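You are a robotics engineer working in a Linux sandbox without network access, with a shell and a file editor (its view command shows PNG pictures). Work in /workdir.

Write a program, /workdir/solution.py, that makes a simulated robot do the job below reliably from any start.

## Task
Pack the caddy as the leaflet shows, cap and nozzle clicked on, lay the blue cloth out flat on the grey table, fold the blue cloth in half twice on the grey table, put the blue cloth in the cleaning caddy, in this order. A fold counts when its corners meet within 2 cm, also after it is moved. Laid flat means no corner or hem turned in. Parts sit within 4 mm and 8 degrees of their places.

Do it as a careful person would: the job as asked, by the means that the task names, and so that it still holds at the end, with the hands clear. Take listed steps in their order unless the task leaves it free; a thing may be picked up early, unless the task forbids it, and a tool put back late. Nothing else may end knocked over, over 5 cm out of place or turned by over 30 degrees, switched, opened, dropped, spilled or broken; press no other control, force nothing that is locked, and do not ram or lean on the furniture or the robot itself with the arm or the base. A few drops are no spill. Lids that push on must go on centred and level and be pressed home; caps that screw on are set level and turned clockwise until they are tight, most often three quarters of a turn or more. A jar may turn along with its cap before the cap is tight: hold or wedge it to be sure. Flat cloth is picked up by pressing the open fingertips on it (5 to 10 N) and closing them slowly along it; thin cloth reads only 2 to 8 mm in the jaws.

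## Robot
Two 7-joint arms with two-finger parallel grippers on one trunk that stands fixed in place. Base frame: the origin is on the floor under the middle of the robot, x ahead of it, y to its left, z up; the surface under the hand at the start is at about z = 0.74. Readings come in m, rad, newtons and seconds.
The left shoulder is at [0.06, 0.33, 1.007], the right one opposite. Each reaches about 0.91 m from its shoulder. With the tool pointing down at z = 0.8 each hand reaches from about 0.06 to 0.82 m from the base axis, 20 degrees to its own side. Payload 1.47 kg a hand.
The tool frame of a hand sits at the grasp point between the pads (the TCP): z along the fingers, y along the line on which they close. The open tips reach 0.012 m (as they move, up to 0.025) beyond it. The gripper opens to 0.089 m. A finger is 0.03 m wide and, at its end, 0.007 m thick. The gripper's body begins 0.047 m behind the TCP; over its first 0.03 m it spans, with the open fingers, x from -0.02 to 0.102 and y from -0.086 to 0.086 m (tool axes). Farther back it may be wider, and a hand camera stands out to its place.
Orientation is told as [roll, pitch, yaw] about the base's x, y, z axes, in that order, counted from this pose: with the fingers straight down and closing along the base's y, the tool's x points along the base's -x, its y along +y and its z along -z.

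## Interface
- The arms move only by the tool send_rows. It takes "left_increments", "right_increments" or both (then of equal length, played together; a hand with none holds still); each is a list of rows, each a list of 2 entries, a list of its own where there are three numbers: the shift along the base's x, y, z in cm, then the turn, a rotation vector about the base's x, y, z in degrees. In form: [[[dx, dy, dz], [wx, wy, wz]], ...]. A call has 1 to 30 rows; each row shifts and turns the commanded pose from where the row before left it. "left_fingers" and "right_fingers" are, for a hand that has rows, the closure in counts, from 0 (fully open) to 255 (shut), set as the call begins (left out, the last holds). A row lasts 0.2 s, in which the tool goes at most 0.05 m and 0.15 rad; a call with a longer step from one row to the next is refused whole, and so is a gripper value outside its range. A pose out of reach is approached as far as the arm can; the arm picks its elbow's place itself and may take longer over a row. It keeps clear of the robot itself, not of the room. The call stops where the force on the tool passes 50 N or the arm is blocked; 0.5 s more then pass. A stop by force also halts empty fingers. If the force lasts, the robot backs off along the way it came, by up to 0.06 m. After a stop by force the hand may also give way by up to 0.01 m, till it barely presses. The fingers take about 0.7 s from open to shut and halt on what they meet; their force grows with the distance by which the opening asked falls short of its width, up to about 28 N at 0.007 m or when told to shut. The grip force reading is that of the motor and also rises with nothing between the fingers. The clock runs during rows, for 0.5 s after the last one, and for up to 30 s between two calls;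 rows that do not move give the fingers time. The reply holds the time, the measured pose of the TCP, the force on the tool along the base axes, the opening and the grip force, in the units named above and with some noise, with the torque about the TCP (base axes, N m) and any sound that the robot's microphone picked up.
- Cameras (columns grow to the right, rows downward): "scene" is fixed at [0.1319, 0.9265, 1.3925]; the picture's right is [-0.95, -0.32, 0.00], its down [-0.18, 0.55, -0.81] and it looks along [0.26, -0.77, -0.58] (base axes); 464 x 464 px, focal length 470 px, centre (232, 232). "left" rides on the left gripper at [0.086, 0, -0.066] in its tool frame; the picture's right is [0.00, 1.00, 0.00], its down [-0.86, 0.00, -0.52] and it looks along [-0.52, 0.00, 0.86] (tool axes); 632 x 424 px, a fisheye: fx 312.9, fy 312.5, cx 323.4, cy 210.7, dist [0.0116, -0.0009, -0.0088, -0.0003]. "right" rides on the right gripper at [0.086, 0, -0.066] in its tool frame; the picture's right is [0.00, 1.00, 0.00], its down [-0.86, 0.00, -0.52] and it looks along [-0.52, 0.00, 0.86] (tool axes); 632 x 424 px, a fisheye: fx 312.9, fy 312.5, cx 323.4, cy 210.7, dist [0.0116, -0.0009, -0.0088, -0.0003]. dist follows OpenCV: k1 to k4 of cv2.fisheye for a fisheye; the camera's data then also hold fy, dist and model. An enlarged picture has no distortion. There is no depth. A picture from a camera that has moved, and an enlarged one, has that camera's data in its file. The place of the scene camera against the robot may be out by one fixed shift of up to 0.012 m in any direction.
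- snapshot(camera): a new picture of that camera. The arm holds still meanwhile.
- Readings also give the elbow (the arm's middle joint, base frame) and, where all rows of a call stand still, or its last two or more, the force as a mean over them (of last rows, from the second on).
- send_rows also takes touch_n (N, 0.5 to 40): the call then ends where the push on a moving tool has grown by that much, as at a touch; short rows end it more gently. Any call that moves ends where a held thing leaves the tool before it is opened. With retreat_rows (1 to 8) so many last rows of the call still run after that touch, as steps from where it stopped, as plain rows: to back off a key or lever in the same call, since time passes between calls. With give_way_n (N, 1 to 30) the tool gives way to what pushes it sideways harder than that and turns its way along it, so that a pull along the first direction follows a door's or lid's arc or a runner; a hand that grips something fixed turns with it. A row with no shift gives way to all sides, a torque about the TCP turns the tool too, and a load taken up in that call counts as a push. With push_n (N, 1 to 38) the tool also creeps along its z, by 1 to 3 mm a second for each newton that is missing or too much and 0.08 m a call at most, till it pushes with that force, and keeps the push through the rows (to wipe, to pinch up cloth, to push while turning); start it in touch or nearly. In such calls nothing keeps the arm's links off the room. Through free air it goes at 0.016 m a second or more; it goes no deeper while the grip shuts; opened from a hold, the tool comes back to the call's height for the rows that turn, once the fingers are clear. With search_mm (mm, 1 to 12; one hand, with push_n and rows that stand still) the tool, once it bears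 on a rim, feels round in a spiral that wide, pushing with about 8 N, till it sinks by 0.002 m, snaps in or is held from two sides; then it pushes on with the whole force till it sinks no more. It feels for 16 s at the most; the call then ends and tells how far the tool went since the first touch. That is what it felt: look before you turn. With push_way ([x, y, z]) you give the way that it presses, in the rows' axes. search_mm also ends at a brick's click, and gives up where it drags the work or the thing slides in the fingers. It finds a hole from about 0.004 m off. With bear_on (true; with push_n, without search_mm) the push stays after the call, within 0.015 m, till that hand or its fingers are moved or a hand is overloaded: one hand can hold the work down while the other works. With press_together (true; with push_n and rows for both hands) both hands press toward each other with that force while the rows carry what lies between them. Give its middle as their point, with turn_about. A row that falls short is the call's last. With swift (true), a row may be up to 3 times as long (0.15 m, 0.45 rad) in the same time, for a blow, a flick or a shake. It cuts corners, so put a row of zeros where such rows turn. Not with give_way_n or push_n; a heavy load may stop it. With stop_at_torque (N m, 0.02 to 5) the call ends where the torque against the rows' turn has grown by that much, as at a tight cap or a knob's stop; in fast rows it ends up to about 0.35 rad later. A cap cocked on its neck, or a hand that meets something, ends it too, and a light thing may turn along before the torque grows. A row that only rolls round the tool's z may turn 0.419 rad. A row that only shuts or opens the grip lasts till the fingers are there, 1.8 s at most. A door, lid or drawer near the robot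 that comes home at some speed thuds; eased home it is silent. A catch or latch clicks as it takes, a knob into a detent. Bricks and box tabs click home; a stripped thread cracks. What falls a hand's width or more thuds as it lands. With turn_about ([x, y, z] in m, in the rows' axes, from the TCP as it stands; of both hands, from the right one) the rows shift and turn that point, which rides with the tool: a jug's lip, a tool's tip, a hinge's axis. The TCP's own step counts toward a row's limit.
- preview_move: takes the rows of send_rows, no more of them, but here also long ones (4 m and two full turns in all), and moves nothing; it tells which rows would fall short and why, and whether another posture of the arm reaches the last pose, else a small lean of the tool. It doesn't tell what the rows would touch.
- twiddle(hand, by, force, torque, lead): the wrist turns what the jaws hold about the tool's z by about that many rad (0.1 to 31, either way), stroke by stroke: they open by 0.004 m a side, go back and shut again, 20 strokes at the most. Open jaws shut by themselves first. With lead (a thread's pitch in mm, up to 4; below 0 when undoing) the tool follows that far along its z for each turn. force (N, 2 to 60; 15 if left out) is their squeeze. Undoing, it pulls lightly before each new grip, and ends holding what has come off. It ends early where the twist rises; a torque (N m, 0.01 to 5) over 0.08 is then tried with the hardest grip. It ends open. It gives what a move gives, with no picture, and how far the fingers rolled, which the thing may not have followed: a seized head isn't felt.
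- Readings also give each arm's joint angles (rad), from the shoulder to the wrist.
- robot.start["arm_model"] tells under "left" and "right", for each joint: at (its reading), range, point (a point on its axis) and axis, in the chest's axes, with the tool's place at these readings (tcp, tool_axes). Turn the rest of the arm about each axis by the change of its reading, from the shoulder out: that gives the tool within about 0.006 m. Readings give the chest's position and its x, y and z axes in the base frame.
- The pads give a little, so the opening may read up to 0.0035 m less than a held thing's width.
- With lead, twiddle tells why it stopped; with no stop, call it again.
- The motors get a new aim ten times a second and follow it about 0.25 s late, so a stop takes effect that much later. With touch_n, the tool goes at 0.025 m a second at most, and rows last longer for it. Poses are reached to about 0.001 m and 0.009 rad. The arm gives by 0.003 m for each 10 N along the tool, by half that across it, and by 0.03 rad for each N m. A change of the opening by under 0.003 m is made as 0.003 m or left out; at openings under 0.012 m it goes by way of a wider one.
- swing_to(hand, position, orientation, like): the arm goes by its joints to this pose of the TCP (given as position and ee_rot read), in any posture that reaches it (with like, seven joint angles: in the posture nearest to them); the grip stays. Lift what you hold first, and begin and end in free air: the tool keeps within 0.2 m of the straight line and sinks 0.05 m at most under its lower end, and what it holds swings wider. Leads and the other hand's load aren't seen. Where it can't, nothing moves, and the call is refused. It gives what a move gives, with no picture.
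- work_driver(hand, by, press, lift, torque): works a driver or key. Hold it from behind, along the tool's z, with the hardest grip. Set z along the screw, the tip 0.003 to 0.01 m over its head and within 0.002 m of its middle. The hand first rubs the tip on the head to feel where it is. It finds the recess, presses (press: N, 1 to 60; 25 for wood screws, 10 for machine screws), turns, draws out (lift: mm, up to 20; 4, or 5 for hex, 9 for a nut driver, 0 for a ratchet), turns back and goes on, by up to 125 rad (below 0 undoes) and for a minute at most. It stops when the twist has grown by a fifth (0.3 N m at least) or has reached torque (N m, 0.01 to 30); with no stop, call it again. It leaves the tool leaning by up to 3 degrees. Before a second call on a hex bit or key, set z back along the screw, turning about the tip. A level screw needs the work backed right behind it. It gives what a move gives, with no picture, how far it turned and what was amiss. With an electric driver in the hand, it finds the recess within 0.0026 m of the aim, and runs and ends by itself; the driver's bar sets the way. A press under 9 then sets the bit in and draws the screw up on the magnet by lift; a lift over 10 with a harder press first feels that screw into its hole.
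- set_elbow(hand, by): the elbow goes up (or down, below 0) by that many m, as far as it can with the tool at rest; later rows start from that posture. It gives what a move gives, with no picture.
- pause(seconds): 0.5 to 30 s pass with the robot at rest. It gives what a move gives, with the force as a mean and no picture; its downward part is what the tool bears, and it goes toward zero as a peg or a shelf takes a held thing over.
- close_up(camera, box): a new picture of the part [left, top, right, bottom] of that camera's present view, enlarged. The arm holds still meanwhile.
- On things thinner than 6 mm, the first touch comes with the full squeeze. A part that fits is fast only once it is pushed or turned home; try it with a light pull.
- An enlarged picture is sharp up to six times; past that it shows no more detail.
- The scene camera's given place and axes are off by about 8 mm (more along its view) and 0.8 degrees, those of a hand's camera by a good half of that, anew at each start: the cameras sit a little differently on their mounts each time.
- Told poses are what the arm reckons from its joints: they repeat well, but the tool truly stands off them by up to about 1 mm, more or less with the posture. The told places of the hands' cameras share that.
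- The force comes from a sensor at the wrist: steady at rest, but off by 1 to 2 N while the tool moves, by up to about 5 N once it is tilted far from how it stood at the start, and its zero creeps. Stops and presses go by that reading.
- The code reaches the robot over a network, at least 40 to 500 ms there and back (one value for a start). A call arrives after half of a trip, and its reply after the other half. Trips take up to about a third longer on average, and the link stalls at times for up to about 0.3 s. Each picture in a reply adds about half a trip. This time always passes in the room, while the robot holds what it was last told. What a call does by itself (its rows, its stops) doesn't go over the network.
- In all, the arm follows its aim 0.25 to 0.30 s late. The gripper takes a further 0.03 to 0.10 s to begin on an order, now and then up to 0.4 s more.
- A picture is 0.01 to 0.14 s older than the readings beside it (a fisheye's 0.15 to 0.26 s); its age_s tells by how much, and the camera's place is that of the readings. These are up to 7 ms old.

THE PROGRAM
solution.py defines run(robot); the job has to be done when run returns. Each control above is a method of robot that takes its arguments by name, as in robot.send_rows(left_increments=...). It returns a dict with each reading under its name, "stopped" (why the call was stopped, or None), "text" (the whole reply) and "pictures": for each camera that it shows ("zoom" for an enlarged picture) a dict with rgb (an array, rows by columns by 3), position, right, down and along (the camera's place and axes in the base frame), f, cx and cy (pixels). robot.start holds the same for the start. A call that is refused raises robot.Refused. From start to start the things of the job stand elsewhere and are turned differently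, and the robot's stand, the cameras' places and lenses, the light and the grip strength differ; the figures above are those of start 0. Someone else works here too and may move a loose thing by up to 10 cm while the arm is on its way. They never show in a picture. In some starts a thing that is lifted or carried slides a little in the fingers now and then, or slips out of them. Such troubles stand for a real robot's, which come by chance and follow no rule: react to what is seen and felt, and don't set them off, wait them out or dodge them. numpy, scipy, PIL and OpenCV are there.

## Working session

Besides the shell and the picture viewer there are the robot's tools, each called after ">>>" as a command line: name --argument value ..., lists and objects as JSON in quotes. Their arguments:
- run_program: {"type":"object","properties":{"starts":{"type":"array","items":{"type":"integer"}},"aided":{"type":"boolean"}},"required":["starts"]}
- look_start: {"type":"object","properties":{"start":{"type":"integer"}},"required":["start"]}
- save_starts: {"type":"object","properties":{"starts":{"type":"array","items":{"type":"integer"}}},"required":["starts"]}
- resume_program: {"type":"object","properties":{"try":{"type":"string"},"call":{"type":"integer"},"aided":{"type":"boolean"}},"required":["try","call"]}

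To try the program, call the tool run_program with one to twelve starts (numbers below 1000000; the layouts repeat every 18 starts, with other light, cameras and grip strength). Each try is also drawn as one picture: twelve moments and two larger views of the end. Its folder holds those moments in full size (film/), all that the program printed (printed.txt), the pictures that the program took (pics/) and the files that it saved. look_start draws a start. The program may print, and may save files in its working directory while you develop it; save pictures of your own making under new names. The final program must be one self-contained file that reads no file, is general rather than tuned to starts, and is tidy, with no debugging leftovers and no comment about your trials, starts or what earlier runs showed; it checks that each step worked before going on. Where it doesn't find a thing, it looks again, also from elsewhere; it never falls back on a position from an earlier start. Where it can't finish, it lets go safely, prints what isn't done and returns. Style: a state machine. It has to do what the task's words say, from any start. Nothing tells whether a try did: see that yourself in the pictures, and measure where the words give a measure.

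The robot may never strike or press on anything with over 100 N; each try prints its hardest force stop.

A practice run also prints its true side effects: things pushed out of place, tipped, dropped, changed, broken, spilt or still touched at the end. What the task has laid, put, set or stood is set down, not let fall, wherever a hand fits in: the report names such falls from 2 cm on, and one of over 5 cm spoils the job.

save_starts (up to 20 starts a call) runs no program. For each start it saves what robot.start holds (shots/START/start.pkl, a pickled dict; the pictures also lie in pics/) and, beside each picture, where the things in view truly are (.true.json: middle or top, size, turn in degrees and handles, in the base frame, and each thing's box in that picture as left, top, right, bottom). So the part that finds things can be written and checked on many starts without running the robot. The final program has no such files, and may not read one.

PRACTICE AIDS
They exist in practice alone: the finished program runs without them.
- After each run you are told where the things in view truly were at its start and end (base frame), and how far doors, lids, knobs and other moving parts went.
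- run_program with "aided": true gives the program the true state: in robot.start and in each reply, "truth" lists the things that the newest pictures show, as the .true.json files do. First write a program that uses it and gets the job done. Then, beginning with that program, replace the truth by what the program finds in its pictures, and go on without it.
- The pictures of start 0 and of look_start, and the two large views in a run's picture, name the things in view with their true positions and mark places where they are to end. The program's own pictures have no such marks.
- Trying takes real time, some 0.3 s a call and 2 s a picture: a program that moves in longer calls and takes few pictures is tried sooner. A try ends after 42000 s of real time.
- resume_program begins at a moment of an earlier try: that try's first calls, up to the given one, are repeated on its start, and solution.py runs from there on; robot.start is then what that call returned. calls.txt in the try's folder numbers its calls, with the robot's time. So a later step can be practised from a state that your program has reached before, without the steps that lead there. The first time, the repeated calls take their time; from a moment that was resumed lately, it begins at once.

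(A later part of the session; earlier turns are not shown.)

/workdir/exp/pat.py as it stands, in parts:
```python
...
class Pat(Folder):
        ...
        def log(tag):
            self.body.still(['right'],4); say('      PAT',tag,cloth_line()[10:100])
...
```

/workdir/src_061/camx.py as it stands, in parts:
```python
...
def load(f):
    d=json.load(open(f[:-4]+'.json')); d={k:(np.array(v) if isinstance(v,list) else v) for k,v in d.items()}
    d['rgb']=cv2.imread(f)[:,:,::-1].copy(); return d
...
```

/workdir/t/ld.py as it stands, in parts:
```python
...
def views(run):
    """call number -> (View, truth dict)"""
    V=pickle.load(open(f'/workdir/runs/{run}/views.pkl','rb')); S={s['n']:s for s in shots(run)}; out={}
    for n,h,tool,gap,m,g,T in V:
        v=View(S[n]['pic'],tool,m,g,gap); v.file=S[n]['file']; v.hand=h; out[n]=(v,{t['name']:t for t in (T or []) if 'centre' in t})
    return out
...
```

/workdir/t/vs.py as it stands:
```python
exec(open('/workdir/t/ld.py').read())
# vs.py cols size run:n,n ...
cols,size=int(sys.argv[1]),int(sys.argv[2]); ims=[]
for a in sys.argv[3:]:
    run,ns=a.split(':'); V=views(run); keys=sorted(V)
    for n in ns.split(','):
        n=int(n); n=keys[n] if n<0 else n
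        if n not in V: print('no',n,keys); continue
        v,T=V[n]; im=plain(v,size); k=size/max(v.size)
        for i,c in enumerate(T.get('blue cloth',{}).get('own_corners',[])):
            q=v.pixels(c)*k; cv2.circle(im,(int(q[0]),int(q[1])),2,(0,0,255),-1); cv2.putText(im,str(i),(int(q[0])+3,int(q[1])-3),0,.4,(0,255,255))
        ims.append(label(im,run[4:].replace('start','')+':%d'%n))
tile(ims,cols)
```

>>> run_program --starts '[160,161,162,163,164,165,166,167,168,169,170,171]' --aided true

```text
start 160: the program ran to its end; ended at 772 s after 345 calls; force stops 0; side effects: cc cloth is still touched; picture: runs/063_start160/film.png
truly, at the start (base frame, m): cleaning caddy middle [0.447, -0.447, 0.755], turned 39.0 degrees; screen spray middle [0.449, 0.298, 0.811], turned -95.0 degrees; keyboard brush middle [0.387, 0.304, 0.802], turned -95.0 degrees; air blower middle [0.243, 0.428, 0.766], turned -8.0 degrees; spray cap middle [0.255, 0.278, 0.773], turned 152.0 degrees; blower nozzle middle [0.344, 0.345, 0.764], turned 89.0 degrees; blue cloth middle [0.454, -0.088, 0.761], its own corners [[0.472, 0.016, 0.741], [0.422, -0.083, 0.741], [0.406, -0.22, 0.741], [0.557, -0.029, 0.742]], 27% lying open; grey table top [0.595, -0.085, 0.74], turned 90.0 degrees; cleaning caddy top [0.469, -0.475, 0.745], turned 39.0 degrees; parts board middle [0.387, 0.304, 0.753], turned -95.0 degrees
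truly, at the end (base frame, m): cleaning caddy middle [0.447, -0.447, 0.755], turned 39.0 degrees; screen spray middle [0.307, -0.409, 0.798], turned -81.0 degrees; keyboard brush middle [0.373, -0.355, 0.802], turned -126.0 degrees; air blower middle [0.44, -0.303, 0.792], turned 131.0 degrees; spray cap middle [0.307, -0.409, 0.843], turned 77.0 degrees; blower nozzle middle [0.44, -0.303, 0.853], turned 13.0 degrees; blue cloth middle [0.262, 0.062, 0.746], its own corners [[0.194, -0.007, 0.769], [0.184, -0.023, 0.74], [0.185, -0.023, 0.742], [0.18, -0.001, 0.746]], 25% lying open; grey table top [0.595, -0.085, 0.74], turned 90.0 degrees; cleaning caddy top [0.469, -0.476, 0.745], turned 39.0 degrees; parts board middle [0.387, 0.304, 0.753], turned -95.0 degrees
truly, parts that move: cardboard file first side low ear turns from 90 (shut) to 0 (open) degrees: 0 at the start, 0 to 0 on the way, 0 at the end; cardboard file second side low ear turns from 90 (shut) to 0 (open) degrees: 0 at the start, 0 to 0 on the way, 0 at the end
GIVEUP dev limit
5 packed 4 done t=771 open 0.25 top 31 SPREAD xy 22 3d 34 [[8, 6, 29], [-2, -10, 0

start 161: the program ran to its end; ended at 566 s after 281 calls; force stops 0; side effects: none; picture: runs/063_start161/film.png
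truly, at the start (base frame, m): cleaning caddy middle [0.434, -0.47, 0.755], turned 94.0 degrees; screen spray middle [0.387, 0.133, 0.758], turned -3.0 degrees; keyboard brush middle [0.375, 0.266, 0.802], turned -92.0 degrees; air blower middle [0.487, 0.373, 0.766], turned 166.0 degrees; spray cap middle [0.472, 0.245, 0.773], turned 160.0 degrees; blower nozzle middle [0.396, 0.301, 0.764], turned -120.0 degrees; blue cloth middle [0.444, -0.077, 0.762], its own corners [[0.463, 0.032, 0.741], [0.378, -0.065, 0.741], [0.396, -0.206, 0.741], [0.536, -0.009, 0.742]], 27% lying open; grey table top [0.595, -0.085, 0.74], turned 90.0 degrees; cleaning caddy top [0.47, -0.467, 0.745], turned 94.0 degrees; parts board middle [0.375, 0.266, 0.753], turned -92.0 degrees; teal t-shirt middle [0.813, -0.486, 0.776], its own corners (two of the hem, then the upper outer ends) [[0.734, -0.49, 0.745], [0.806, -0.482, 0.745], [0.862, -0.584, 0.745], [0.758, -0.409, 0.745]], the middle of its top edge [0.897, -0.509, 0.749], 20% lying open
truly, at the end (base frame, m): cleaning caddy middle [0.434, -0.471, 0.755], turned 94.0 degrees; screen spray middle [0.321, -0.562, 0.798], turned -107.0 degrees; keyboard brush middle [0.316, -0.479, 0.802], turned -17.0 degrees; air blower middle [0.311, -0.393, 0.792], turned -87.0 degrees; spray cap middle [0.321, -0.562, 0.843], turned 80.0 degrees; blower nozzle middle [0.312, -0.393, 0.854], turned 38.0 degrees; blue cloth middle [0.477, -0.463, 0.749], its own corners [[0.537, -0.566, 0.748], [0.534, -0.567, 0.755], [0.539, -0.563, 0.754], [0.538, -0.565, 0.746]], 26% lying open; grey table top [0.595, -0.085, 0.74], turned 90.0 degrees; cleaning caddy top [0.47, -0.468, 0.745], turned 94.0 degrees; blue plug middle [0.482, -0.88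, 0.746], turned 0.0 degrees
5 packed 5 done t=566 open 0.26 top 25 SPREAD xy 6 3d 10 [[0, -1, 2], [-3, -2, 9],

start 162: the program ran to its end; ended at 561 s after 258 calls; force stops 0; side effects: none; picture: runs/063_start162/film.png
truly, at the start (base frame, m): cleaning caddy middle [0.472, -0.429, 0.755], turned 90.0 degrees; screen spray middle [0.522, 0.172, 0.758], turned -156.0 degrees; keyboard brush middle [0.402, 0.252, 0.802], turned -66.0 degrees; air blower middle [0.544, 0.315, 0.805], turned 124.0 degrees; spray cap middle [0.347, 0.208, 0.773], turned 173.0 degrees; blower nozzle middle [0.436, 0.308, 0.764], turned -93.0 degrees; blue cloth middle [0.446, -0.007, 0.761], its own corners [[0.474, 0.104, 0.741], [0.386, -0.002, 0.741], [0.39, -0.12, 0.741], [0.54, 0.032, 0.744]], 24% lying open; grey table top [0.595, -0.085, 0.74], turned 90.0 degrees; cleaning caddy top [0.508, -0.429, 0.745], turned 90.0 degrees; parts board middle [0.402, 0.252, 0.753], turned -66.0 degrees
truly, at the end (base frame, m): cleaning caddy middle [0.472, -0.429, 0.755], turned 90.0 degrees; screen spray middle [0.353, -0.514, 0.798], turned 177.0 degrees; keyboard brush middle [0.355, -0.429, 0.802], turned -48.0 degrees; air blower middle [0.356, -0.343, 0.792], turned 78.0 degrees; spray cap middle [0.353, -0.514, 0.843], turned -149.0 degrees; blower nozzle middle [0.356, -0.343, 0.853], turned 43.0 degrees; blue cloth middle [0.53, -0.434, 0.749], its own corners [[0.599, -0.531, 0.747], [0.594, -0.533, 0.748], [0.596, -0.533, 0.753], [0.602, -0.521, 0.746]], 26% lying open; grey table top [0.595, -0.085, 0.74], turned 90.0 degrees; cleaning caddy top [0.508, -0.429, 0.745], turned 90.0 degrees; blue plug middle [0.482, -0.879, 0.746], turned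 0.0 degrees
truly, parts that move: cardboard file low wall top turns from 90 (shut) to 0 (open) degrees: -0 at the start, -0 to -0 on the way, -0 at the end; cardboard file low inner wall turns from 90 (shut) to 0 (open) degrees: -0 at the start, -0 to -0 on the way, -0 at the end
5 packed 5 done t=561 open 0.26 top 27 SPREAD xy 14 3d 15 [[1, -2, 1], [-4, -4, 2]

start 163: the program ran to its end; ended at 645 s after 302 calls; force stops 0; side effects: none; picture: runs/063_start163/film.png
truly, at the start (base frame, m): cleaning caddy middle [0.453, -0.323, 0.755], turned -135.0 degrees; screen spray middle [0.612, 0.462, 0.759], turned 4.0 degrees; keyboard brush middle [0.486, 0.341, 0.802], turned -87.0 degrees; air blower middle [0.639, 0.314, 0.805], turned 128.0 degrees; spray cap middle [0.362, 0.298, 0.773], turned -163.0 degrees; blower nozzle middle [0.346, 0.393, 0.746], turned 98.0 degrees; blue cloth middle [0.441, 0.025, 0.761], its own corners [[0.445, 0.136, 0.741], [0.406, 0.023, 0.741], [0.403, -0.119, 0.741], [0.537, 0.071, 0.742]], 24% lying open; grey table top [0.595, 0.015, 0.74], turned 90.0 degrees; cleaning caddy top [0.427, -0.297, 0.745], turned -135.0 degrees; parts board middle [0.486, 0.341, 0.753], turned -87.0 degrees
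truly, at the end (base frame, m): cleaning caddy middle [0.453, -0.323, 0.755], turned -135.0 degrees; screen spray middle [0.596, -0.347, 0.798], turned 131.0 degrees; keyboard brush middle [0.536, -0.407, 0.802], turned -102.0 degrees; air blower middle [0.476, -0.467, 0.792], turned -22.0 degrees; spray cap middle [0.596, -0.347, 0.843], turned 139.0 degrees; blower nozzle middle [0.476, -0.467, 0.853], turned 62.0 degrees; blue cloth middle [0.412, -0.291, 0.749], its own corners [[0.294, -0.286, 0.747], [0.291, -0.295, 0.755], [0.292, -0.299, 0.755], [0.296, -0.291, 0.746]], 27% lying open; grey table top [0.595, 0.015, 0.74], turned 90.0 degrees; cleaning caddy top [0.428, -0.297, 0.745], turned -135.0 degrees; blue plug middle [0.482, -0.779, 0.746], turned 0.0 degrees; blue plug middle [0.534, -0.787, 0.746], turned 0.0 degrees
truly, parts that move: cardboard file low outer wall turns from 90 (shut) to 0 (open) degrees: 0 at the start, 0 to 0 on the way, 0 at the end; cardboard file low wall top turns from 90 (shut) to 0 (open) degrees: -0 at the start, -0 to -0 on the way, -0 at the end; cardboard file second side low ear turns from 90 (shut) to 0 (open) degrees: 0 at the start, 0 to 0 on the way, 0 at the end; cardboard file low inner wall turns from 90 (shut) to 0 (open) degrees: -0 at the start, -0 to -0 on the way, -0 at the end; cardboard file first side turns from 90 (shut) to 0 (open) degrees: -0 at the start, -0 to -0 on the way, -0 at the end; cardboard file second side turns from 90 (shut) to 0 (open) degrees: -0 at the start, -0 to -0 on the way, -0 at the end
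5 packed 5 done t=645 open 0.27 top 21 SPREAD xy 13 3d 15 [[1, 7, 1], [-2, -2, 9],

start 164: the program ran to its end; ended at 653 s after 264 calls; force stops 5, the hardest at 67 N; side effects: none; picture: runs/063_start164/film.png
truly, at the start (base frame, m): cleaning caddy middle [0.472, -0.366, 0.755], turned 159.0 degrees; screen spray middle [0.449, 0.275, 0.811], turned -51.0 degrees; keyboard brush middle [0.394, 0.294, 0.802], turned -82.0 degrees; air blower middle [0.515, 0.429, 0.766], turned -172.0 degrees; spray cap middle [0.215, 0.195, 0.755], turned 109.0 degrees; blower nozzle middle [0.335, 0.322, 0.764], turned 75.0 degrees; blue cloth middle [0.444, -0.023, 0.762], its own corners [[0.472, 0.076, 0.741], [0.383, -0.019, 0.741], [0.402, -0.145, 0.741], [0.524, 0.034, 0.741]], 24% lying open; grey table top [0.595, -0.085, 0.74], turned 90.0 degrees; cleaning caddy top [0.485, -0.333, 0.745], turned 159.0 degrees; parts board middle [0.394, 0.294, 0.753], turned -82.0 degrees; caddy leaflet middle [0.837, -0.104, 0.873], turned -90.0 degrees; teal t-shirt middle [0.813, -0.485, 0.776], its own corners (two of the hem, then the upper outer ends) [[0.734, -0.49, 0.745], [0.806, -0.482, 0.745], [0.863, -0.584, 0.745], [0.758, -0.409, 0.745]], the middle of its top edge [0.897, -0.508, 0.749], 20% lying open
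truly, at the end (base frame, m): cleaning caddy middle [0.472, -0.367, 0.755], turned 159.0 degrees; screen spray middle [0.51, -0.507, 0.798], turned -111.0 degrees; keyboard brush middle [0.43, -0.476, 0.802], turned -157.0 degrees; air blower middle [0.351, -0.446, 0.792], turned 7.0 degrees; spray cap middle [0.51, -0.507, 0.843], turned 87.0 degrees; blower nozzle middle [0.351, -0.447, 0.853], turned 58.0 degrees; blue cloth middle [0.491, -0.32, 0.749], its own corners [[0.605, -0.288, 0.748], [0.602, -0.283, 0.756], [0.601, -0.279, 0.757], [0.6, -0.287, 0.746]], 26% lying open; grey table top [0.595, -0.085, 0.74], turned 90.0 degrees; cleaning caddy top [0.485, -0.333, 0.745], turned 159.0 degrees; blue plug middle [0.482, -0.879, 0.746], turned 0.0 degrees
truly, parts that move: cardboard file low inner wall turns from 90 (shut) to 0 (open) degrees: -0 at the start, -0 to -0 on the way, -0 at the end
5 packed 5 done t=653 open 0.26 top 24 SPREAD xy 9 3d 13 [[3, -4, 2], [0, 1, 10],

start 165: the program ran to its end; ended at 493 s after 237 calls; force stops 0; side effects: none; picture: runs/063_start165/film.png
truly, at the start (base frame, m): cleaning caddy middle [0.467, -0.447, 0.755], turned 127.0 degrees; screen spray middle [0.473, 0.212, 0.811], turned 85.0 degrees; keyboard brush middle [0.42, 0.249, 0.802], turned -102.0 degrees; air blower middle [0.56, 0.236, 0.805], turned -67.0 degrees; spray cap middle [0.302, 0.248, 0.773], turned 34.0 degrees; blower nozzle middle [0.343, 0.19, 0.746], turned -178.0 degrees; blue cloth middle [0.359, -0.024, 0.76], its own corners [[0.404, 0.068, 0.741], [0.307, 0.009, 0.741], [0.276, -0.134, 0.741], [0.471, -0.032, 0.741]], 25% lying open; grey table top [0.595, -0.085, 0.74], turned 90.0 degrees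; cleaning caddy top [0.496, -0.425, 0.745], turned 127.0 degrees; parts board middle [0.42, 0.249, 0.753], turned -102.0 degrees; caddy leaflet middle [0.838, -0.096, 0.873], turned -87.0 degrees
truly, at the end (base frame, m): cleaning caddy middle [0.471, -0.446, 0.755], turned 126.0 degrees; screen spray middle [0.423, -0.583, 0.798], turned -6.0 degrees; keyboard brush middle [0.375, -0.513, 0.802], turned 169.0 degrees; air blower middle [0.326, -0.446, 0.792], turned 173.0 degrees; spray cap middle [0.423, -0.583, 0.843], turned -64.0 degrees; blower nozzle middle [0.326, -0.446, 0.853], turned 0.0 degrees; blue cloth middle [0.486, -0.406, 0.759], its own corners [[0.621, -0.459, 0.749], [0.6, -0.451, 0.779], [0.378, -0.36, 0.76], [0.621, -0.444, 0.746]], 31% lying open; grey table top [0.595, -0.085, 0.74], turned 90.0 degrees; cleaning caddy top [0.5, -0.425, 0.745], turned 126.0 degrees; parts board middle [0.42, 0.249, 0.753], turned -102.0 degrees; teal t-shirt middle [0.813, -0.485, 0.776], its own corners (two of the hem, then the upper outer ends) [[0.734, -0.49, 0.745], [0.806, -0.482, 0.745], [0.863, -0.584, 0.745], [0.758, -0.409, 0.745]], the middle of its top edge [0.897, -0.508, 0.749], 20% lying open
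GIVEUP the cloth doesn't lie within the caddy's tray
5 packed 4 done t=492 open 0.31 top 58 C [[621, -459, 9], [600, -451, 39], [378, -

start 166: the program ran to its end; ended at 638 s after 280 calls; force stops 0; side effects: none; picture: runs/063_start166/film.png
truly, at the start (base frame, m): cleaning caddy middle [0.435, -0.289, 0.755], turned 151.0 degrees; screen spray middle [0.458, 0.396, 0.811], turned -94.0 degrees; keyboard brush middle [0.396, 0.401, 0.802], turned -94.0 degrees; air blower middle [0.52, 0.287, 0.766], turned 3.0 degrees; spray cap middle [0.224, 0.464, 0.754], turned -156.0 degrees; blower nozzle middle [0.409, 0.352, 0.746], turned -78.0 degrees; blue cloth middle [0.41, 0.029, 0.763], its own corners [[0.447, 0.132, 0.741], [0.374, 0.061, 0.741], [0.345, -0.113, 0.741], [0.52, 0.069, 0.742]], 26% lying open; grey table top [0.595, 0.015, 0.74], turned 90.0 degrees; cleaning caddy top [0.452, -0.257, 0.745], turned 151.0 degrees; parts board middle [0.396, 0.401, 0.753], turned -94.0 degrees
truly, at the end (base frame, m): cleaning caddy middle [0.435, -0.288, 0.755], turned 151.0 degrees; screen spray middle [0.453, -0.433, 0.798], turned 134.0 degrees; keyboard brush middle [0.377, -0.392, 0.802], turned -154.0 degrees; air blower middle [0.303, -0.352, 0.792], turned 31.0 degrees; spray cap middle [0.514, -0.178, 0.759], turned -29.0 degrees; blower nozzle middle [0.409, 0.352, 0.746], turned -78.0 degrees; blue cloth middle [0.478, -0.252, 0.751], its own corners [[0.589, -0.225, 0.747], [0.598, -0.218, 0.757], [0.593, -0.217, 0.759], [0.58, -0.216, 0.746]], 26% lying open; grey table top [0.595, 0.015, 0.74], turned 90.0 degrees; cleaning caddy top [0.452, -0.257, 0.745], turned 151.0 degrees; blue plug middle [0.482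, -0.779, 0.746], turned 0.0 degrees; parts board middle [0.396, 0.401, 0.753], turned -94.0 degrees; blue plug middle [0.534, -0.787, 0.746], turned 0.0 degrees
RIGID LIMIT cap
3 packed 5 done t=638 open 0.26 top 40 SPREAD xy 18 3d 21 [[-1, -6, 1], [8, 1, 11]

start 167: the program ran to its end; ended at 519 s after 248 calls; force stops 0; side effects: none; picture: runs/063_start167/film.png
truly, at the start (base frame, m): cleaning caddy middle [0.417, -0.348, 0.755], turned 25.0 degrees; screen spray middle [0.561, 0.254, 0.758], turned -175.0 degrees; keyboard brush middle [0.393, 0.349, 0.802], turned -86.0 degrees; air blower middle [0.533, 0.464, 0.766], turned -2.0 degrees; spray cap middle [0.336, 0.379, 0.773], turned 66.0 degrees; blower nozzle middle [0.205, 0.307, 0.746], turned -29.0 degrees; blue cloth middle [0.45, 0.09, 0.759], its own corners [[0.491, 0.197, 0.741], [0.421, 0.1, 0.741], [0.368, -0.042, 0.741], [0.555, 0.11, 0.742]], 26% lying open; grey table top [0.595, 0.015, 0.74], turned 90.0 degrees; cleaning caddy top [0.432, -0.381, 0.745], turned 25.0 degrees; parts board middle [0.393, 0.349, 0.753], turned -86.0 degrees
truly, at the end (base frame, m): cleaning caddy middle [0.418, -0.348, 0.755], turned 25.0 degrees; screen spray middle [0.292, -0.276, 0.798], turned 105.0 degrees; keyboard brush middle [0.369, -0.241, 0.802], turned -115.0 degrees; air blower middle [0.446, -0.206, 0.792], turned 120.0 degrees; spray cap middle [0.292, -0.276, 0.843], turned 36.0 degrees; blower nozzle middle [0.446, -0.206, 0.853], turned -164.0 degrees; blue cloth middle [0.457, -0.384, 0.748], its own corners [[0.563, -0.436, 0.748], [0.563, -0.436, 0.753], [0.56, -0.427, 0.759], [0.562, -0.431, 0.746]], 27% lying open; grey table top [0.595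, 0.015, 0.74], turned 90.0 degrees; cleaning caddy top [0.433, -0.381, 0.745], turned 25.0 degrees; blue plug middle [0.482, -0.779, 0.746], turned 0.0 degrees; blue plug middle [0.534, -0.787, 0.746], turned 0.0 degrees; parts board middle [0.393, 0.349, 0.753], turned -86.0 degrees
truly, parts that move: cardboard file first side low ear turns from 90 (shut) to 0 (open) degrees: 0 at the start, 0 to 0 on the way, 0 at the end; cardboard file second side low ear turns from 90 (shut) to 0 (open) degrees: 0 at the start, 0 to 0 on the way, 0 at the end; cardboard file low outer wall turns from 90 (shut) to 0 (open) degrees: 0 at the start, 0 to 0 on the way, 0 at the end; cardboard file low wall top turns from 90 (shut) to 0 (open) degrees: -0 at the start, -0 to -0 on the way, -0 at the end; cardboard file low inner wall turns from 90 (shut) to 0 (open) degrees: -0 at the start, -0 to -0 on the way, -0 at the end
5 packed 5 done t=519 open 0.27 top 21 SPREAD xy 9 3d 14 [[1, -4, 2], [1, -4, 7],

start 168: the program ran to its end; ended at 861 s after 370 calls; force stops 0; side effects: none; picture: runs/063_start168/film.png
truly, at the start (base frame, m): cleaning caddy middle [0.459, -0.436, 0.755], turned -161.0 degrees; screen spray middle [0.578, 0.344, 0.811], turned 51.0 degrees; keyboard brush middle [0.483, 0.288, 0.802], turned -76.0 degrees; air blower middle [0.633, 0.223, 0.766], turned -168.0 degrees; spray cap middle [0.352, 0.328, 0.754], turned -169.0 degrees; blower nozzle middle [0.533, 0.31, 0.764], turned 124.0 degrees; blue cloth middle [0.413, -0.066, 0.761], its own corners [[0.434, 0.034, 0.741], [0.351, -0.059, 0.741], [0.374, -0.185, 0.741], [0.496, -0.016, 0.741]], 25% lying open; grey table top [0.595, -0.085, 0.74], turned 90.0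 degrees; cleaning caddy top [0.447, -0.402, 0.745], turned -161.0 degrees; parts board middle [0.483, 0.288, 0.753], turned -76.0 degrees; teal t-shirt middle [0.813, -0.486, 0.776], its own corners (two of the hem, then the upper outer ends) [[0.734, -0.49, 0.745], [0.806, -0.482, 0.745], [0.862, -0.584, 0.745], [0.758, -0.409, 0.745]], the middle of its top edge [0.897, -0.509, 0.749], 20% lying open
truly, at the end (base frame, m): cleaning caddy middle [0.464, -0.431, 0.755], turned -161.0 degrees; screen spray middle [0.583, -0.514, 0.798], turned -39.0 degrees; keyboard brush middle [0.503, -0.542, 0.802], turned -122.0 degrees; air blower middle [0.421, -0.57, 0.792], turned 9.0 degrees; spray cap middle [0.583, -0.514, 0.843], turned 85.0 degrees; blower nozzle middle [0.475, 0.138, 0.746], turned -86.0 degrees; blue cloth middle [0.278, -0.005, 0.744], its own corners [[0.18, -0.07, 0.741], [0.203, -0.064, 0.747], [0.186, -0.069, 0.745], [0.187, -0.07, 0.74]], 26% lying open; grey table top [0.595, -0.085, 0.74], turned 90.0 degrees; cleaning caddy top [0.453, -0.396, 0.745], turned -161.0 degrees
RIGID LIMIT nozzle
GIVEUP could not bring the cloth to the table's edge
4 packed 4 done t=860 open 0.26 top 20 SPREAD xy 23 3d 24 [[-9, -2, 1], [14, 4, 7]

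start 169: the program ran to its end; ended at 567 s after 224 calls; force stops 0; side effects: none; picture: runs/063_start169/film.png
truly, at the start (base frame, m): cleaning caddy middle [0.426, -0.499, 0.755], turned 35.0 degrees; screen spray middle [0.435, 0.359, 0.811], turned 170.0 degrees; keyboard brush middle [0.53, 0.314, 0.802], turned -101.0 degrees; air blower middle [0.678, 0.253, 0.805], turned 65.0 degrees; spray cap middle [0.376, 0.33, 0.773], turned -13.0 degrees; blower nozzle middle [0.601, 0.265, 0.764], turned 72.0 degrees; blue cloth middle [0.484, -0.026, 0.759], its own corners [[0.514, 0.082, 0.741], [0.456, -0.024, 0.741], [0.409, -0.156, 0.741], [0.592, 0.017, 0.744]], 27% lying open; grey table top [0.595, -0.085, 0.74], turned 90.0 degrees; cleaning caddy top [0.447, -0.529, 0.745], turned 35.0 degrees; parts board middle [0.53, 0.314, 0.753], turned -101.0 degrees
truly, at the end (base frame, m): cleaning caddy middle [0.427, -0.496, 0.755], turned 35.0 degrees; screen spray middle [0.289, -0.447, 0.798], turned 155.0 degrees; keyboard brush middle [0.36, -0.399, 0.802], turned -132.0 degrees; air blower middle [0.429, -0.35, 0.792], turned 19.0 degrees; spray cap middle [0.289, -0.447, 0.843], turned -73.0 degrees; blower nozzle middle [0.429, -0.35, 0.853], turned 72.0 degrees; blue cloth middle [0.459, -0.536, 0.749], its own corners [[0.58, -0.549, 0.748], [0.577, -0.55, 0.755], [0.577, -0.549, 0.757], [0.575, -0.546, 0.746]], 27% lying open; grey table top [0.595, -0.085, 0.74], turned 90.0 degrees; cleaning caddy top [0.447, -0.525, 0.745], turned 35.0 degrees; blue plug middle [0.482, -0.879, 0.746], turned 0.0 degrees
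truly, parts that move: cardboard file low inner wall turns from 90 (shut) to 0 (open) degrees: -0 at the start, -0 to -0 on the way, -0 at the end
5 packed 5 done t=566 open 0.27 top 22 SPREAD xy 5 3d 11 [[3, -1, 2], [0, -2, 9],

start 170: the program ran to its end; ended at 592 s after 266 calls; force stops 0; side effects: none; picture: runs/063_start170/film.png
truly, at the start (base frame, m): cleaning caddy middle [0.445, -0.357, 0.755], turned -143.0 degrees; screen spray middle [0.314, 0.271, 0.811], turned -145.0 degrees; keyboard brush middle [0.392, 0.246, 0.802], turned -106.0 degrees; air blower middle [0.61, 0.161, 0.766], turned 86.0 degrees; spray cap middle [0.421, 0.339, 0.755], turned -103.0 degrees; blower nozzle middle [0.265, 0.3, 0.764], turned 166.0 degrees; blue cloth middle [0.444, -0.012, 0.759], its own corners [[0.477, 0.078, 0.741], [0.372, 0.005, 0.741], [0.369, -0.109, 0.741], [0.568, 0.027, 0.746]], 28% lying open; grey table top [0.595, -0.085, 0.74], turned 90.0 degrees; cleaning caddy top [0.423, -0.328, 0.745], turned -143.0 degrees; parts board middle [0.392, 0.246, 0.753], turned -106.0 degrees
truly, at the end (base frame, m): cleaning caddy middle [0.448, -0.351, 0.755], turned -144.0 degrees; screen spray middle [0.588, -0.395, 0.798], turned 140.0 degrees; keyboard brush middle [0.518, -0.445, 0.802], turned 134.0 degrees; air blower middle [0.45, -0.495, 0.792], turned 2.0 degrees; spray cap middle [0.588, -0.395, 0.843], turned -143.0 degrees; blower nozzle middle [0.45, -0.495, 0.853], turned -77.0 degrees; blue cloth middle [0.445, -0.313, 0.763], its own corners [[0.299, -0.305, 0.753], [0.317, -0.307, 0.781], [0.593, -0.339, 0.741], [0.308, -0.314, 0.748]], 27% lying open; grey table top [0.595, -0.085, 0.74], turned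 90.0 degrees; cleaning caddy top [0.427, -0.322, 0.745], turned -144.0 degrees; parts board middle [0.397, 0.277, 0.753], turned -97.0 degrees
GIVEUP the cloth doesn't lie within the caddy's tray
5 packed 4 done t=592 open 0.27 top 69 C [[299, -305, 13], [317, -307, 41], [593,

start 171: the program ran to its end; ended at 453 s after 218 calls; force stops 0; side effects: none; picture: runs/063_start171/film.png
truly, at the start (base frame, m): cleaning caddy middle [0.485, -0.422, 0.755], turned 75.0 degrees; screen spray middle [0.331, 0.294, 0.811], turned 116.0 degrees; keyboard brush middle [0.457, 0.334, 0.802], turned -73.0 degrees; air blower middle [0.541, 0.243, 0.766], turned 60.0 degrees; spray cap middle [0.413, 0.25, 0.754], turned -163.0 degrees; blower nozzle middle [0.553, 0.427, 0.754], turned 178.0 degrees; blue cloth middle [0.418, 0.067, 0.762], its own corners [[0.452, 0.169, 0.741], [0.358, 0.083, 0.741], [0.358, -0.044, 0.741], [0.514, 0.126, 0.742]], 25% lying open; grey table top [0.595, -0.035, 0.74], turned 90.0 degrees; cleaning caddy top [0.52, -0.432, 0.745], turned 75.0 degrees; parts board middle [0.457, 0.334, 0.753], turned -73.0 degrees
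truly, at the end (base frame, m): cleaning caddy middle [0.486, -0.422, 0.755], turned 75.0 degrees; screen spray middle [0.35, -0.475, 0.798], turned 28.0 degrees; keyboard brush middle [0.372, -0.393, 0.802], turned -88.0 degrees; air blower middle [0.394, -0.31, 0.792], turned 51.0 degrees; spray cap middle [0.35, -0.475, 0.843], turned -78.0 degrees; blower nozzle middle [0.553, 0.427, 0.754], turned 178.0 degrees; blue cloth middle [0.535, -0.434, 0.749], its own corners [[0.631, -0.362, 0.748], [0.632, -0.37, 0.753], [0.632, -0.366, 0.757], [0.628, -0.36, 0.746]], 26% lying open; grey table top [0.595, -0.035, 0.74], turned 90.0 degrees; cleaning caddy top [0.52, -0.432, 0.745], turned 75.0 degrees; blue plug middle [0.482, -0.829, 0.746], turned 0.0 degrees; blue plug middle [0.534, -0.837, 0.746], turned 0.0 degrees
truly, parts that move: cardboard file low inner wall turns from 90 (shut) to 0 (open) degrees: -0 at the start, -0 to -0 on the way, -0 at the end
RIGID LIMIT nozzle
4 packed 5 done t=453 open 0.26 top 23 SPREAD xy 10 3d 13 [[0, 2, 2], [1, -6, 7],
```

```bash
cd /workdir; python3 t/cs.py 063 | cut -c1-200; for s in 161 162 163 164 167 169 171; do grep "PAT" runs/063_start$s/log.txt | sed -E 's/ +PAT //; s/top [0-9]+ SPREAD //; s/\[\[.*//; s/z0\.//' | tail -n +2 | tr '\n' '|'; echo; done
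```

```text
063_160 . D . T L330 sk8 F1[-11 30 1|9 -4 -2] U F2? U u1.7/1.9 L132 . T . . T L172 . T L327 sk1 F1[0 9 2|3 4 2] F1[1 16 15|2 3 2] g4.8/4.8 F2(23,24)
063_161 . T L319 sk9 F1[2 2 -3|4 -10 -2] g7.9/6.8 F2(5,15) END(6,10)
063_162 . T L245 sk17 F1[10 2 0|8 -5 -2] g6.6/3.1 F2(16,21) F2(16,18) END(14,15)
063_163 . D . D . T L322 sk3 F1[7 -3 0|5 -2 -2] g7.1/5.9 F2(11,15) END(13,15)
063_164 !F !F !F !F !F . T L267 sk11 F1[5 5 0|3 -8 -2] g6.8/6.0 F2(12,18) END(9,13)
063_165 . T L253 . T L319 sk5 F1[5 -8 -5|5 -9 -2] g7.1/13.2 F2?
063_166 . T L217 . T L299 sk1 F1[3 -3 -1|0 2 -2] g7.2/14.0 F2(8,9) END(18,21)
063_167 . T L316 sk10 F1[8 0 -1|5 -4 -2] g8.0/13.2 F2(16,26) F2(7,14) END(9,14)
063_168 . . T L237 sk22 F1[7 4 -1|6 -14 -3] g6.4/4.8 F2(23,24) F2(23,24) F2(24,24) F2(24,24) F2(23,24) F2(23,24) F2(23,24)
063_169 . T L321 sk12 F1[9 1 -1|4 -7 -2] g7.6/7.3 F2(9,14) END(5,11)
063_170 . . T L312 sk14 F1[4 1 -1|7 -1 -1] g8.5/12.7 F2?
063_171 . T L321 sk12 F1[4 2 -1|5 -6 -2] g9.9/5.4 F2(9,18) END(10,13)
start tilt0 xy 6 3d 10 |press55 7545 F-0.5 xy 6 3d 10 |press22 7545 F-0.4 xy 6 3d 10 |wipe60 7555 F-0.3 xy 6 3d 10 |press30 7505 F-0.2 xy 6 3d 10 |wipe40 7525 F-0.4 xy 6 3d 10 |
start tilt0 xy 13 3d 14 |press22 7545 F0.6 xy 13 3d 14 |wipe60 7555 F0.1 xy 13 3d 14 |press55 7545 F0.2 xy 13 3d 14 |press30 7505 F0.0 xy 14 3d 15 |wipe40 7525 F0.3 xy 14 3d 15 |
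start tilt32 xy 13 3d 15 |wipe60 7555 F1.4 xy 13 3d 14 |press55 7545 F1.2 xy 13 3d 14 |press22 7545 F1.1 xy 13 3d 14 |press30 7505 F1.3 xy 13 3d 14 |wipe40 7525 F1.3 xy 13 3d 15 |
start tilt0 xy 10 3d 16 |press55 7545 F0.8 xy 10 3d 16 |press22 7545 F0.9 xy 10 3d 16 |wipe60 7555 F0.5 xy 9 3d 14 |press30 7505 F0.9 xy 9 3d 13 |wipe40 7525 F0.7 xy 9 3d 13 |
start tilt0 xy 10 3d 15 |press55 7545 F0.7 xy 10 3d 15 |press22 7545 F0.4 xy 10 3d 15 |wipe60 7555 F0.3 xy 10 3d 15 |press30 7505 F1.9 xy 9 3d 14 |wipe40 7525 F0.3 xy 9 3d 14 |
start tilt0 xy 5 3d 15 |wipe60 7555 F-0.1 xy 5 3d 13 |press55 7545 F0.0 xy 5 3d 13 |press22 7545 F0.0 xy 5 3d 13 |press30 7505 F0.5 xy 5 3d 12 |wipe40 7525 F-0.2 xy 5 3d 11 |
start tilt0 xy 10 3d 15 |press22 7545 F-0.1 xy 10 3d 15 |wipe60 7555 F0.1 xy 10 3d 15 |press55 7545 F0.0 xy 10 3d 15 |press30 7505 F0.1 xy 10 3d 13 |wipe40 7525 F-0.3 xy 10 3d 13 |
```

```bash
cd /workdir && for s in 165 170; do grep -E "SECOND_FOLD|quad|PUSH_TO|TAKE_FOLDED|HOIST|STOW" runs/063_start$s/log.txt | tail -11 | cut -c1-190; echo; done
```

```text
      quad len [354 355 353 352] dents [4 0 3 1] tips [7 2 5 2] ['C3[4 8]', 'C0[-2 -1]', 'C1[-2 -4]', 'C2[-2  1]'] #181
      quad len [177 360 177 356] dents [1 8 2 1] tips [ 3 11  2  2] ['--', 'C0[-5 -8]', 'C2[-1  0]', '--'] #197
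#197 t=411 real=665 SECOND_FOLD gaps 88.8 88.8 apart 483 open 0.52 top 19 MISS 10 10 [ 5 -8 -5] [ 5 -9 -2]
#204 t=425 real=701 CLOSE_SECOND_FOLD gaps 7.1 13.2 apart 126 open 0.47 top 23 MISS 5 17 [ 5 -2 -1] [ -1  -1 -17]
#209 t=433 real=738 CHECK_SECOND_FOLD gaps 30.4 30.4 apart 246 open 0.27 top 39 MISS 7 136 [ 7 -1 -1] [115  74  -2]
      quad len [184 181 183 179] dents [1 3 5 2] tips [3 5 6 3] ['--', '--', 'C1[-3 -7]', '--'] #212
#212 t=439 real=745 PUSH_TO_EDGE gaps 88.8 88.3 apart 506 open 0.27 top 39 MISS 7 136 [ 7 -1 -1] [115  74  -2]
#220 t=455 real=775 TAKE_FOLDED gaps 88.8 80.4 apart 160 open 0.25 top 39 MISS 7 135 [ 7 -1 -1] [113  75  -3]
#228 t=466 real=836 HOIST_FOLDED gaps 88.8 3.2 apart 161 open 0.22 top 105 MISS 12 132 [  7   1 -10] [  71   51 -100]
#230 t=473 real=867 STOW_FOLDED gaps 88.8 3.2 apart 349 open 0.13 top 417 C [[314, 1, 411], [315, 9, 418], [375, 31, 122], [313, 1, 399]]
#235 t=488 real=941 CHECK_STOWED gaps 88.8 35.1 apart 832 open 0.31 top 58 C [[621, -459, 9], [600, -451, 39], [378, -360, 20], [621, -444, 6]]

      quad len [350 346 350 352] dents [1 3 5 1] tips [2 2 7 7] ['C3[1 1]', 'C0[-2 -3]', 'C1[-5 -5]', 'C2[-2 -7]'] #207
      quad len [176 358 175 357] dents [0 1 4 2] tips [3 1 4 3] ['--', 'C0[-3  0]', 'C2[2 0]', '--'] #223
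#223 t=504 real=686 SECOND_FOLD gaps 88.7 88.5 apart 381 open 0.51 top 8 MISS 4 7 [ 4  1 -1] [ 7 -1 -1]
#230 t=518 real=724 CLOSE_SECOND_FOLD gaps 8.5 12.7 apart 126 open 0.47 top 22 MISS 4 16 [ 4  1 -1] [ -2  -1 -16]
#235 t=526 real=765 CHECK_SECOND_FOLD gaps 29.5 29.5 apart 247 open 0.27 top 35 MISS 5 122 [ 4  3 -2] [118  33   8]
      quad len [182 176 184 178] dents [0 2 0 2] tips [3 2 3 1] ['--', '--', 'C0[-6 -1]', '--'] #238
#238 t=532 real=772 PUSH_TO_EDGE gaps 88.7 88.5 apart 402 open 0.27 top 35 MISS 5 122 [ 4  3 -2] [118  33   8]
#246 t=548 real=799 TAKE_FOLDED gaps 88.7 80.5 apart 167 open 0.26 top 30 MISS 6 132 [ 4  3 -4] [129  30  -9]
#254 t=559 real=857 HOIST_FOLDED gaps 88.7 3.5 apart 169 open 0.22 top 102 MISS 10 124 [ 5  5 -8] [ 80  13 -95]
#256 t=566 real=892 STOW_FOLDED gaps 88.7 3.5 apart 336 open 0.13 top 415 C [[314, 6, 410], [315, 8, 416], [393, 37, 130], [313, 11, 402]]
#262 t=586 real=996 CHECK_STOWED gaps 88.7 35.2 apart 657 open 0.27 top 69 C [[299, -305, 13], [317, -307, 41], [593, -339, 1], [308, -314, 8]]
```

```bash
cd /workdir && python3 - <<'EOF'
import glob,re
for f in sorted(glob.glob('runs/0[456]*/log.txt')):
    if f[5:8] not in('045','047','048','049','055','059','062','063'): continue
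    L=open(f).read().split('\n'); pre=None
    for i,l in enumerate(L):
        if re.search(r' SECOND_FOLD',l): pre=re.search(r'\] (\[.*\])',l)
        m=re.search(r'CLOSE_SECOND_FOLD gaps (\S+) (\S+).*top (\d+) MISS.*\] (\[.*\])',l)
        if m:
            o=next((re.search(r'xy (\d+) 3d (\d+)|MISS \d+ \d+',k) for k in L[i:] if 'CHECK_SECOND_FOLD' in k),None)
            r=[int(x) for x in m.group(4)[1:-1].split()]; p=[int(x) for x in pre.group(1)[1:-1].split()] if pre else None
            print('%s %s,%s g%s/%s z%d -> %s'%(f[5:-8].replace('_start','_'),p[0],p[1],m.group(1),m.group(2),r[2],(o.group(1) or 'BAD') if o else '?'))
EOF

```

```text
045_36 8,-8 g8.1/6.0 z-4 -> 12
045_38 5,-5 g7.6/6.5 z-5 -> 10
045_39 1,-6 g7.6/7.1 z-5 -> 7
045_40 -10,-14 g7.1/4.8 z33 -> 23
045_42 6,-7 g7.7/7.7 z-3 -> 8
045_47 9,-3 g8.6/2.0 z-16 -> 14
045_48 3,-5 g7.2/6.5 z-5 -> 10
045_50 6,-3 g8.0/4.8 z-33 -> 14
045_51 0,-3 g8.4/7.2 z-5 -> 13
045_52 4,-7 g6.4/6.0 z-5 -> 7
045_53 5,-8 g7.1/6.4 z-6 -> 10
047_54 9,-5 g7.2/6.8 z-30 -> 13
047_55 3,-4 g7.6/6.5 z-7 -> 12
047_58 4,-4 g7.6/8.4 z-14 -> 16
047_59 2,-4 g7.6/7.6 z-6 -> 13
047_61 3,-7 g7.2/8.7 z-13 -> 11
047_63 5,-5 g7.0/5.2 z-30 -> 8
047_64 3,-4 g7.0/9.6 z-16 -> 12
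047_67 3,-4 g6.5/7.7 z-6 -> 14
047_68 7,-2 g8.1/13.3 z-22 -> 26
047_69 1,-2 g8.0/6.7 z-6 -> 10
048_72 8,-17 g7.0/1.5 z-17 -> 14
048_73 3,-4 g6.7/6.7 z-5 -> 7
048_74 2,-7 g9.7/5.9 z-5 -> 10
048_75 -8,-14 g12.2/10.9 z-1 -> ?
048_77 4,-6 g7.6/8.0 z-15 -> 10
048_78 -18,-23 g5.2/10.7 z3 -> 42
048_80 5,0 g7.9/6.3 z-5 -> 6
048_82 4,-5 g6.9/7.6 z-5 -> 7
048_84 3,-6 g7.0/7.4 z-5 -> 6
048_86 7,-1 g7.0/4.5 z-32 -> 8
048_88 3,-4 g9.6/7.8 z-6 -> 7
048_89 7,-3 g7.3/8.3 z-17 -> 21
049_21 1,-1 g7.3/7.3 z-5 -> 8
049_22 3,1 g7.5/11.7 z-2 -> 7
049_25 7,-4 g7.7/12.7 z-18 -> 9
049_29 -7,5 g12.9/5.3 z0 -> 24
049_31 5,0 g8.0/7.2 z-4 -> 13
049_33 -1,-8 g8.0/6.7 z-5 -> 7
049_39 1,-5 g6.9/7.1 z-6 -> 13
049_43 0,-9 g6.5/8.4 z-15 -> 8
049_49 11,0 g7.3/7.3 z-1 -> 7
049_56 0,-10 g7.6/6.1 z-6 -> 6
049_65 5,-6 g7.0/11.8 z-14 -> 8
055_101 6,-4 g8.5/7.9 z-14 -> 11
055_112 -7,4 g8.1/5.6 z1 -> 13
055_113 5,-3 g8.0/8.4 z-5 -> 10
055_114 7,-6 g7.7/13.6 z-17 -> 8
055_115 2,-3 g7.6/8.0 z-5 -> 7
055_116 -1,-1 g7.9/6.4 z-4 -> 5
055_117 6,-6 g7.2/10.3 z-15 -> 7
055_118 6,-4 g7.7/13.2 z-19 -> 16
055_119 9,-5 g7.1/6.0 z-33 -> 13
055_120 3,-3 g8.6/8.2 z-6 -> 14
055_121 6,-3 g6.6/7.4 z-5 -> 12
055_122 1,0 g6.1/3.8 z33 -> 28
059_123 2,-2 g7.5/6.1 z-5 -> 6
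059_131 3,-6 g8.1/7.5 z-5 -> 19
059_135 8,-6 g8.4/6.8 z-30 -> 14
059_137 6,-4 g7.7/13.3 z-19 -> 10
059_138 1,-2 g5.8/7.2 z-5 -> 24
059_140 2,-2 g4.9/4.2 z-6 -> 28
059_142 4,-7 g9.1/6.5 z-6 -> 5
059_143 1,-7 g6.7/8.5 z-6 -> 8
059_144 10,-7 g7.3/3.9 z-30 -> 12
062_114 1,-7 g7.9/4.0 z-33 -> 16
062_114 -1,-3 g7.9/6.8 z-6 -> 9
062_122 6,-4 g6.7/3.5 z-35 -> 10
062_138 3,0 g6.5/6.1 z-5 -> 5
062_145 3,-5 g8.4/6.7 z-6 -> 15
062_147 5,-2 g8.1/6.8 z-5 -> 10
062_149 5,-3 g8.0/13.2 z-14 -> 23
062_152 0,-2 g8.1/6.7 z-5 -> 28
062_154 6,-5 g8.2/11.9 z-13 -> 8
062_156 7,-4 g8.5/5.4 z-33 -> 14
062_159 5,-5 g6.8/3.2 z-32 -> 12
062_40 -1,-4 g7.1/8.4 z-5 -> 8
062_40 6,-11 g6.7/3.2 z0 -> 14
063_160 2,3 g4.8/4.8 z2 -> 23
063_161 4,-10 g7.9/6.8 z-5 -> 5
063_162 8,-5 g6.6/3.1 z-32 -> 16
063_163 5,-2 g7.1/5.9 z-5 -> 11
063_164 3,-8 g6.8/6.0 z-6 -> 12
063_165 5,-9 g7.1/13.2 z-17 -> BAD
063_166 0,2 g7.2/14.0 z-7 -> 8
063_167 5,-4 g8.0/13.2 z-14 -> 16
063_168 6,-14 g6.4/4.8 z-4 -> 23
063_169 4,-7 g7.6/7.3 z-4 -> 9
063_170 7,-1 g8.5/12.7 z-16 -> BAD
063_171 5,-6 g9.9/5.4 z-32 -> 9
```

```bash
cd /workdir && python3 - <<'EOF'
import pickle
for r in ('063_start165','063_start170'):
    V=pickle.load(open('/workdir/runs/%s/views.pkl'%r,'rb')); print([(v[0],v[1][0]) for v in V[-11:]])
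EOF
python3 t/vs.py 4 380 063_start165:196,199,206,211 063_start170:222,225,232,237
```

```text
[(197, 'r'), (199, 'r'), (206, 'r'), (211, 'l'), (212, 'r'), (215, 'l'), (218, 'r'), (220, 'r'), (228, 'r'), (233, 'r'), (237, 'r')]
[(223, 'r'), (225, 'r'), (232, 'r'), (237, 'l'), (238, 'r'), (241, 'l'), (244, 'r'), (246, 'r'), (254, 'r'), (260, 'r'), (266, 'r')]
```

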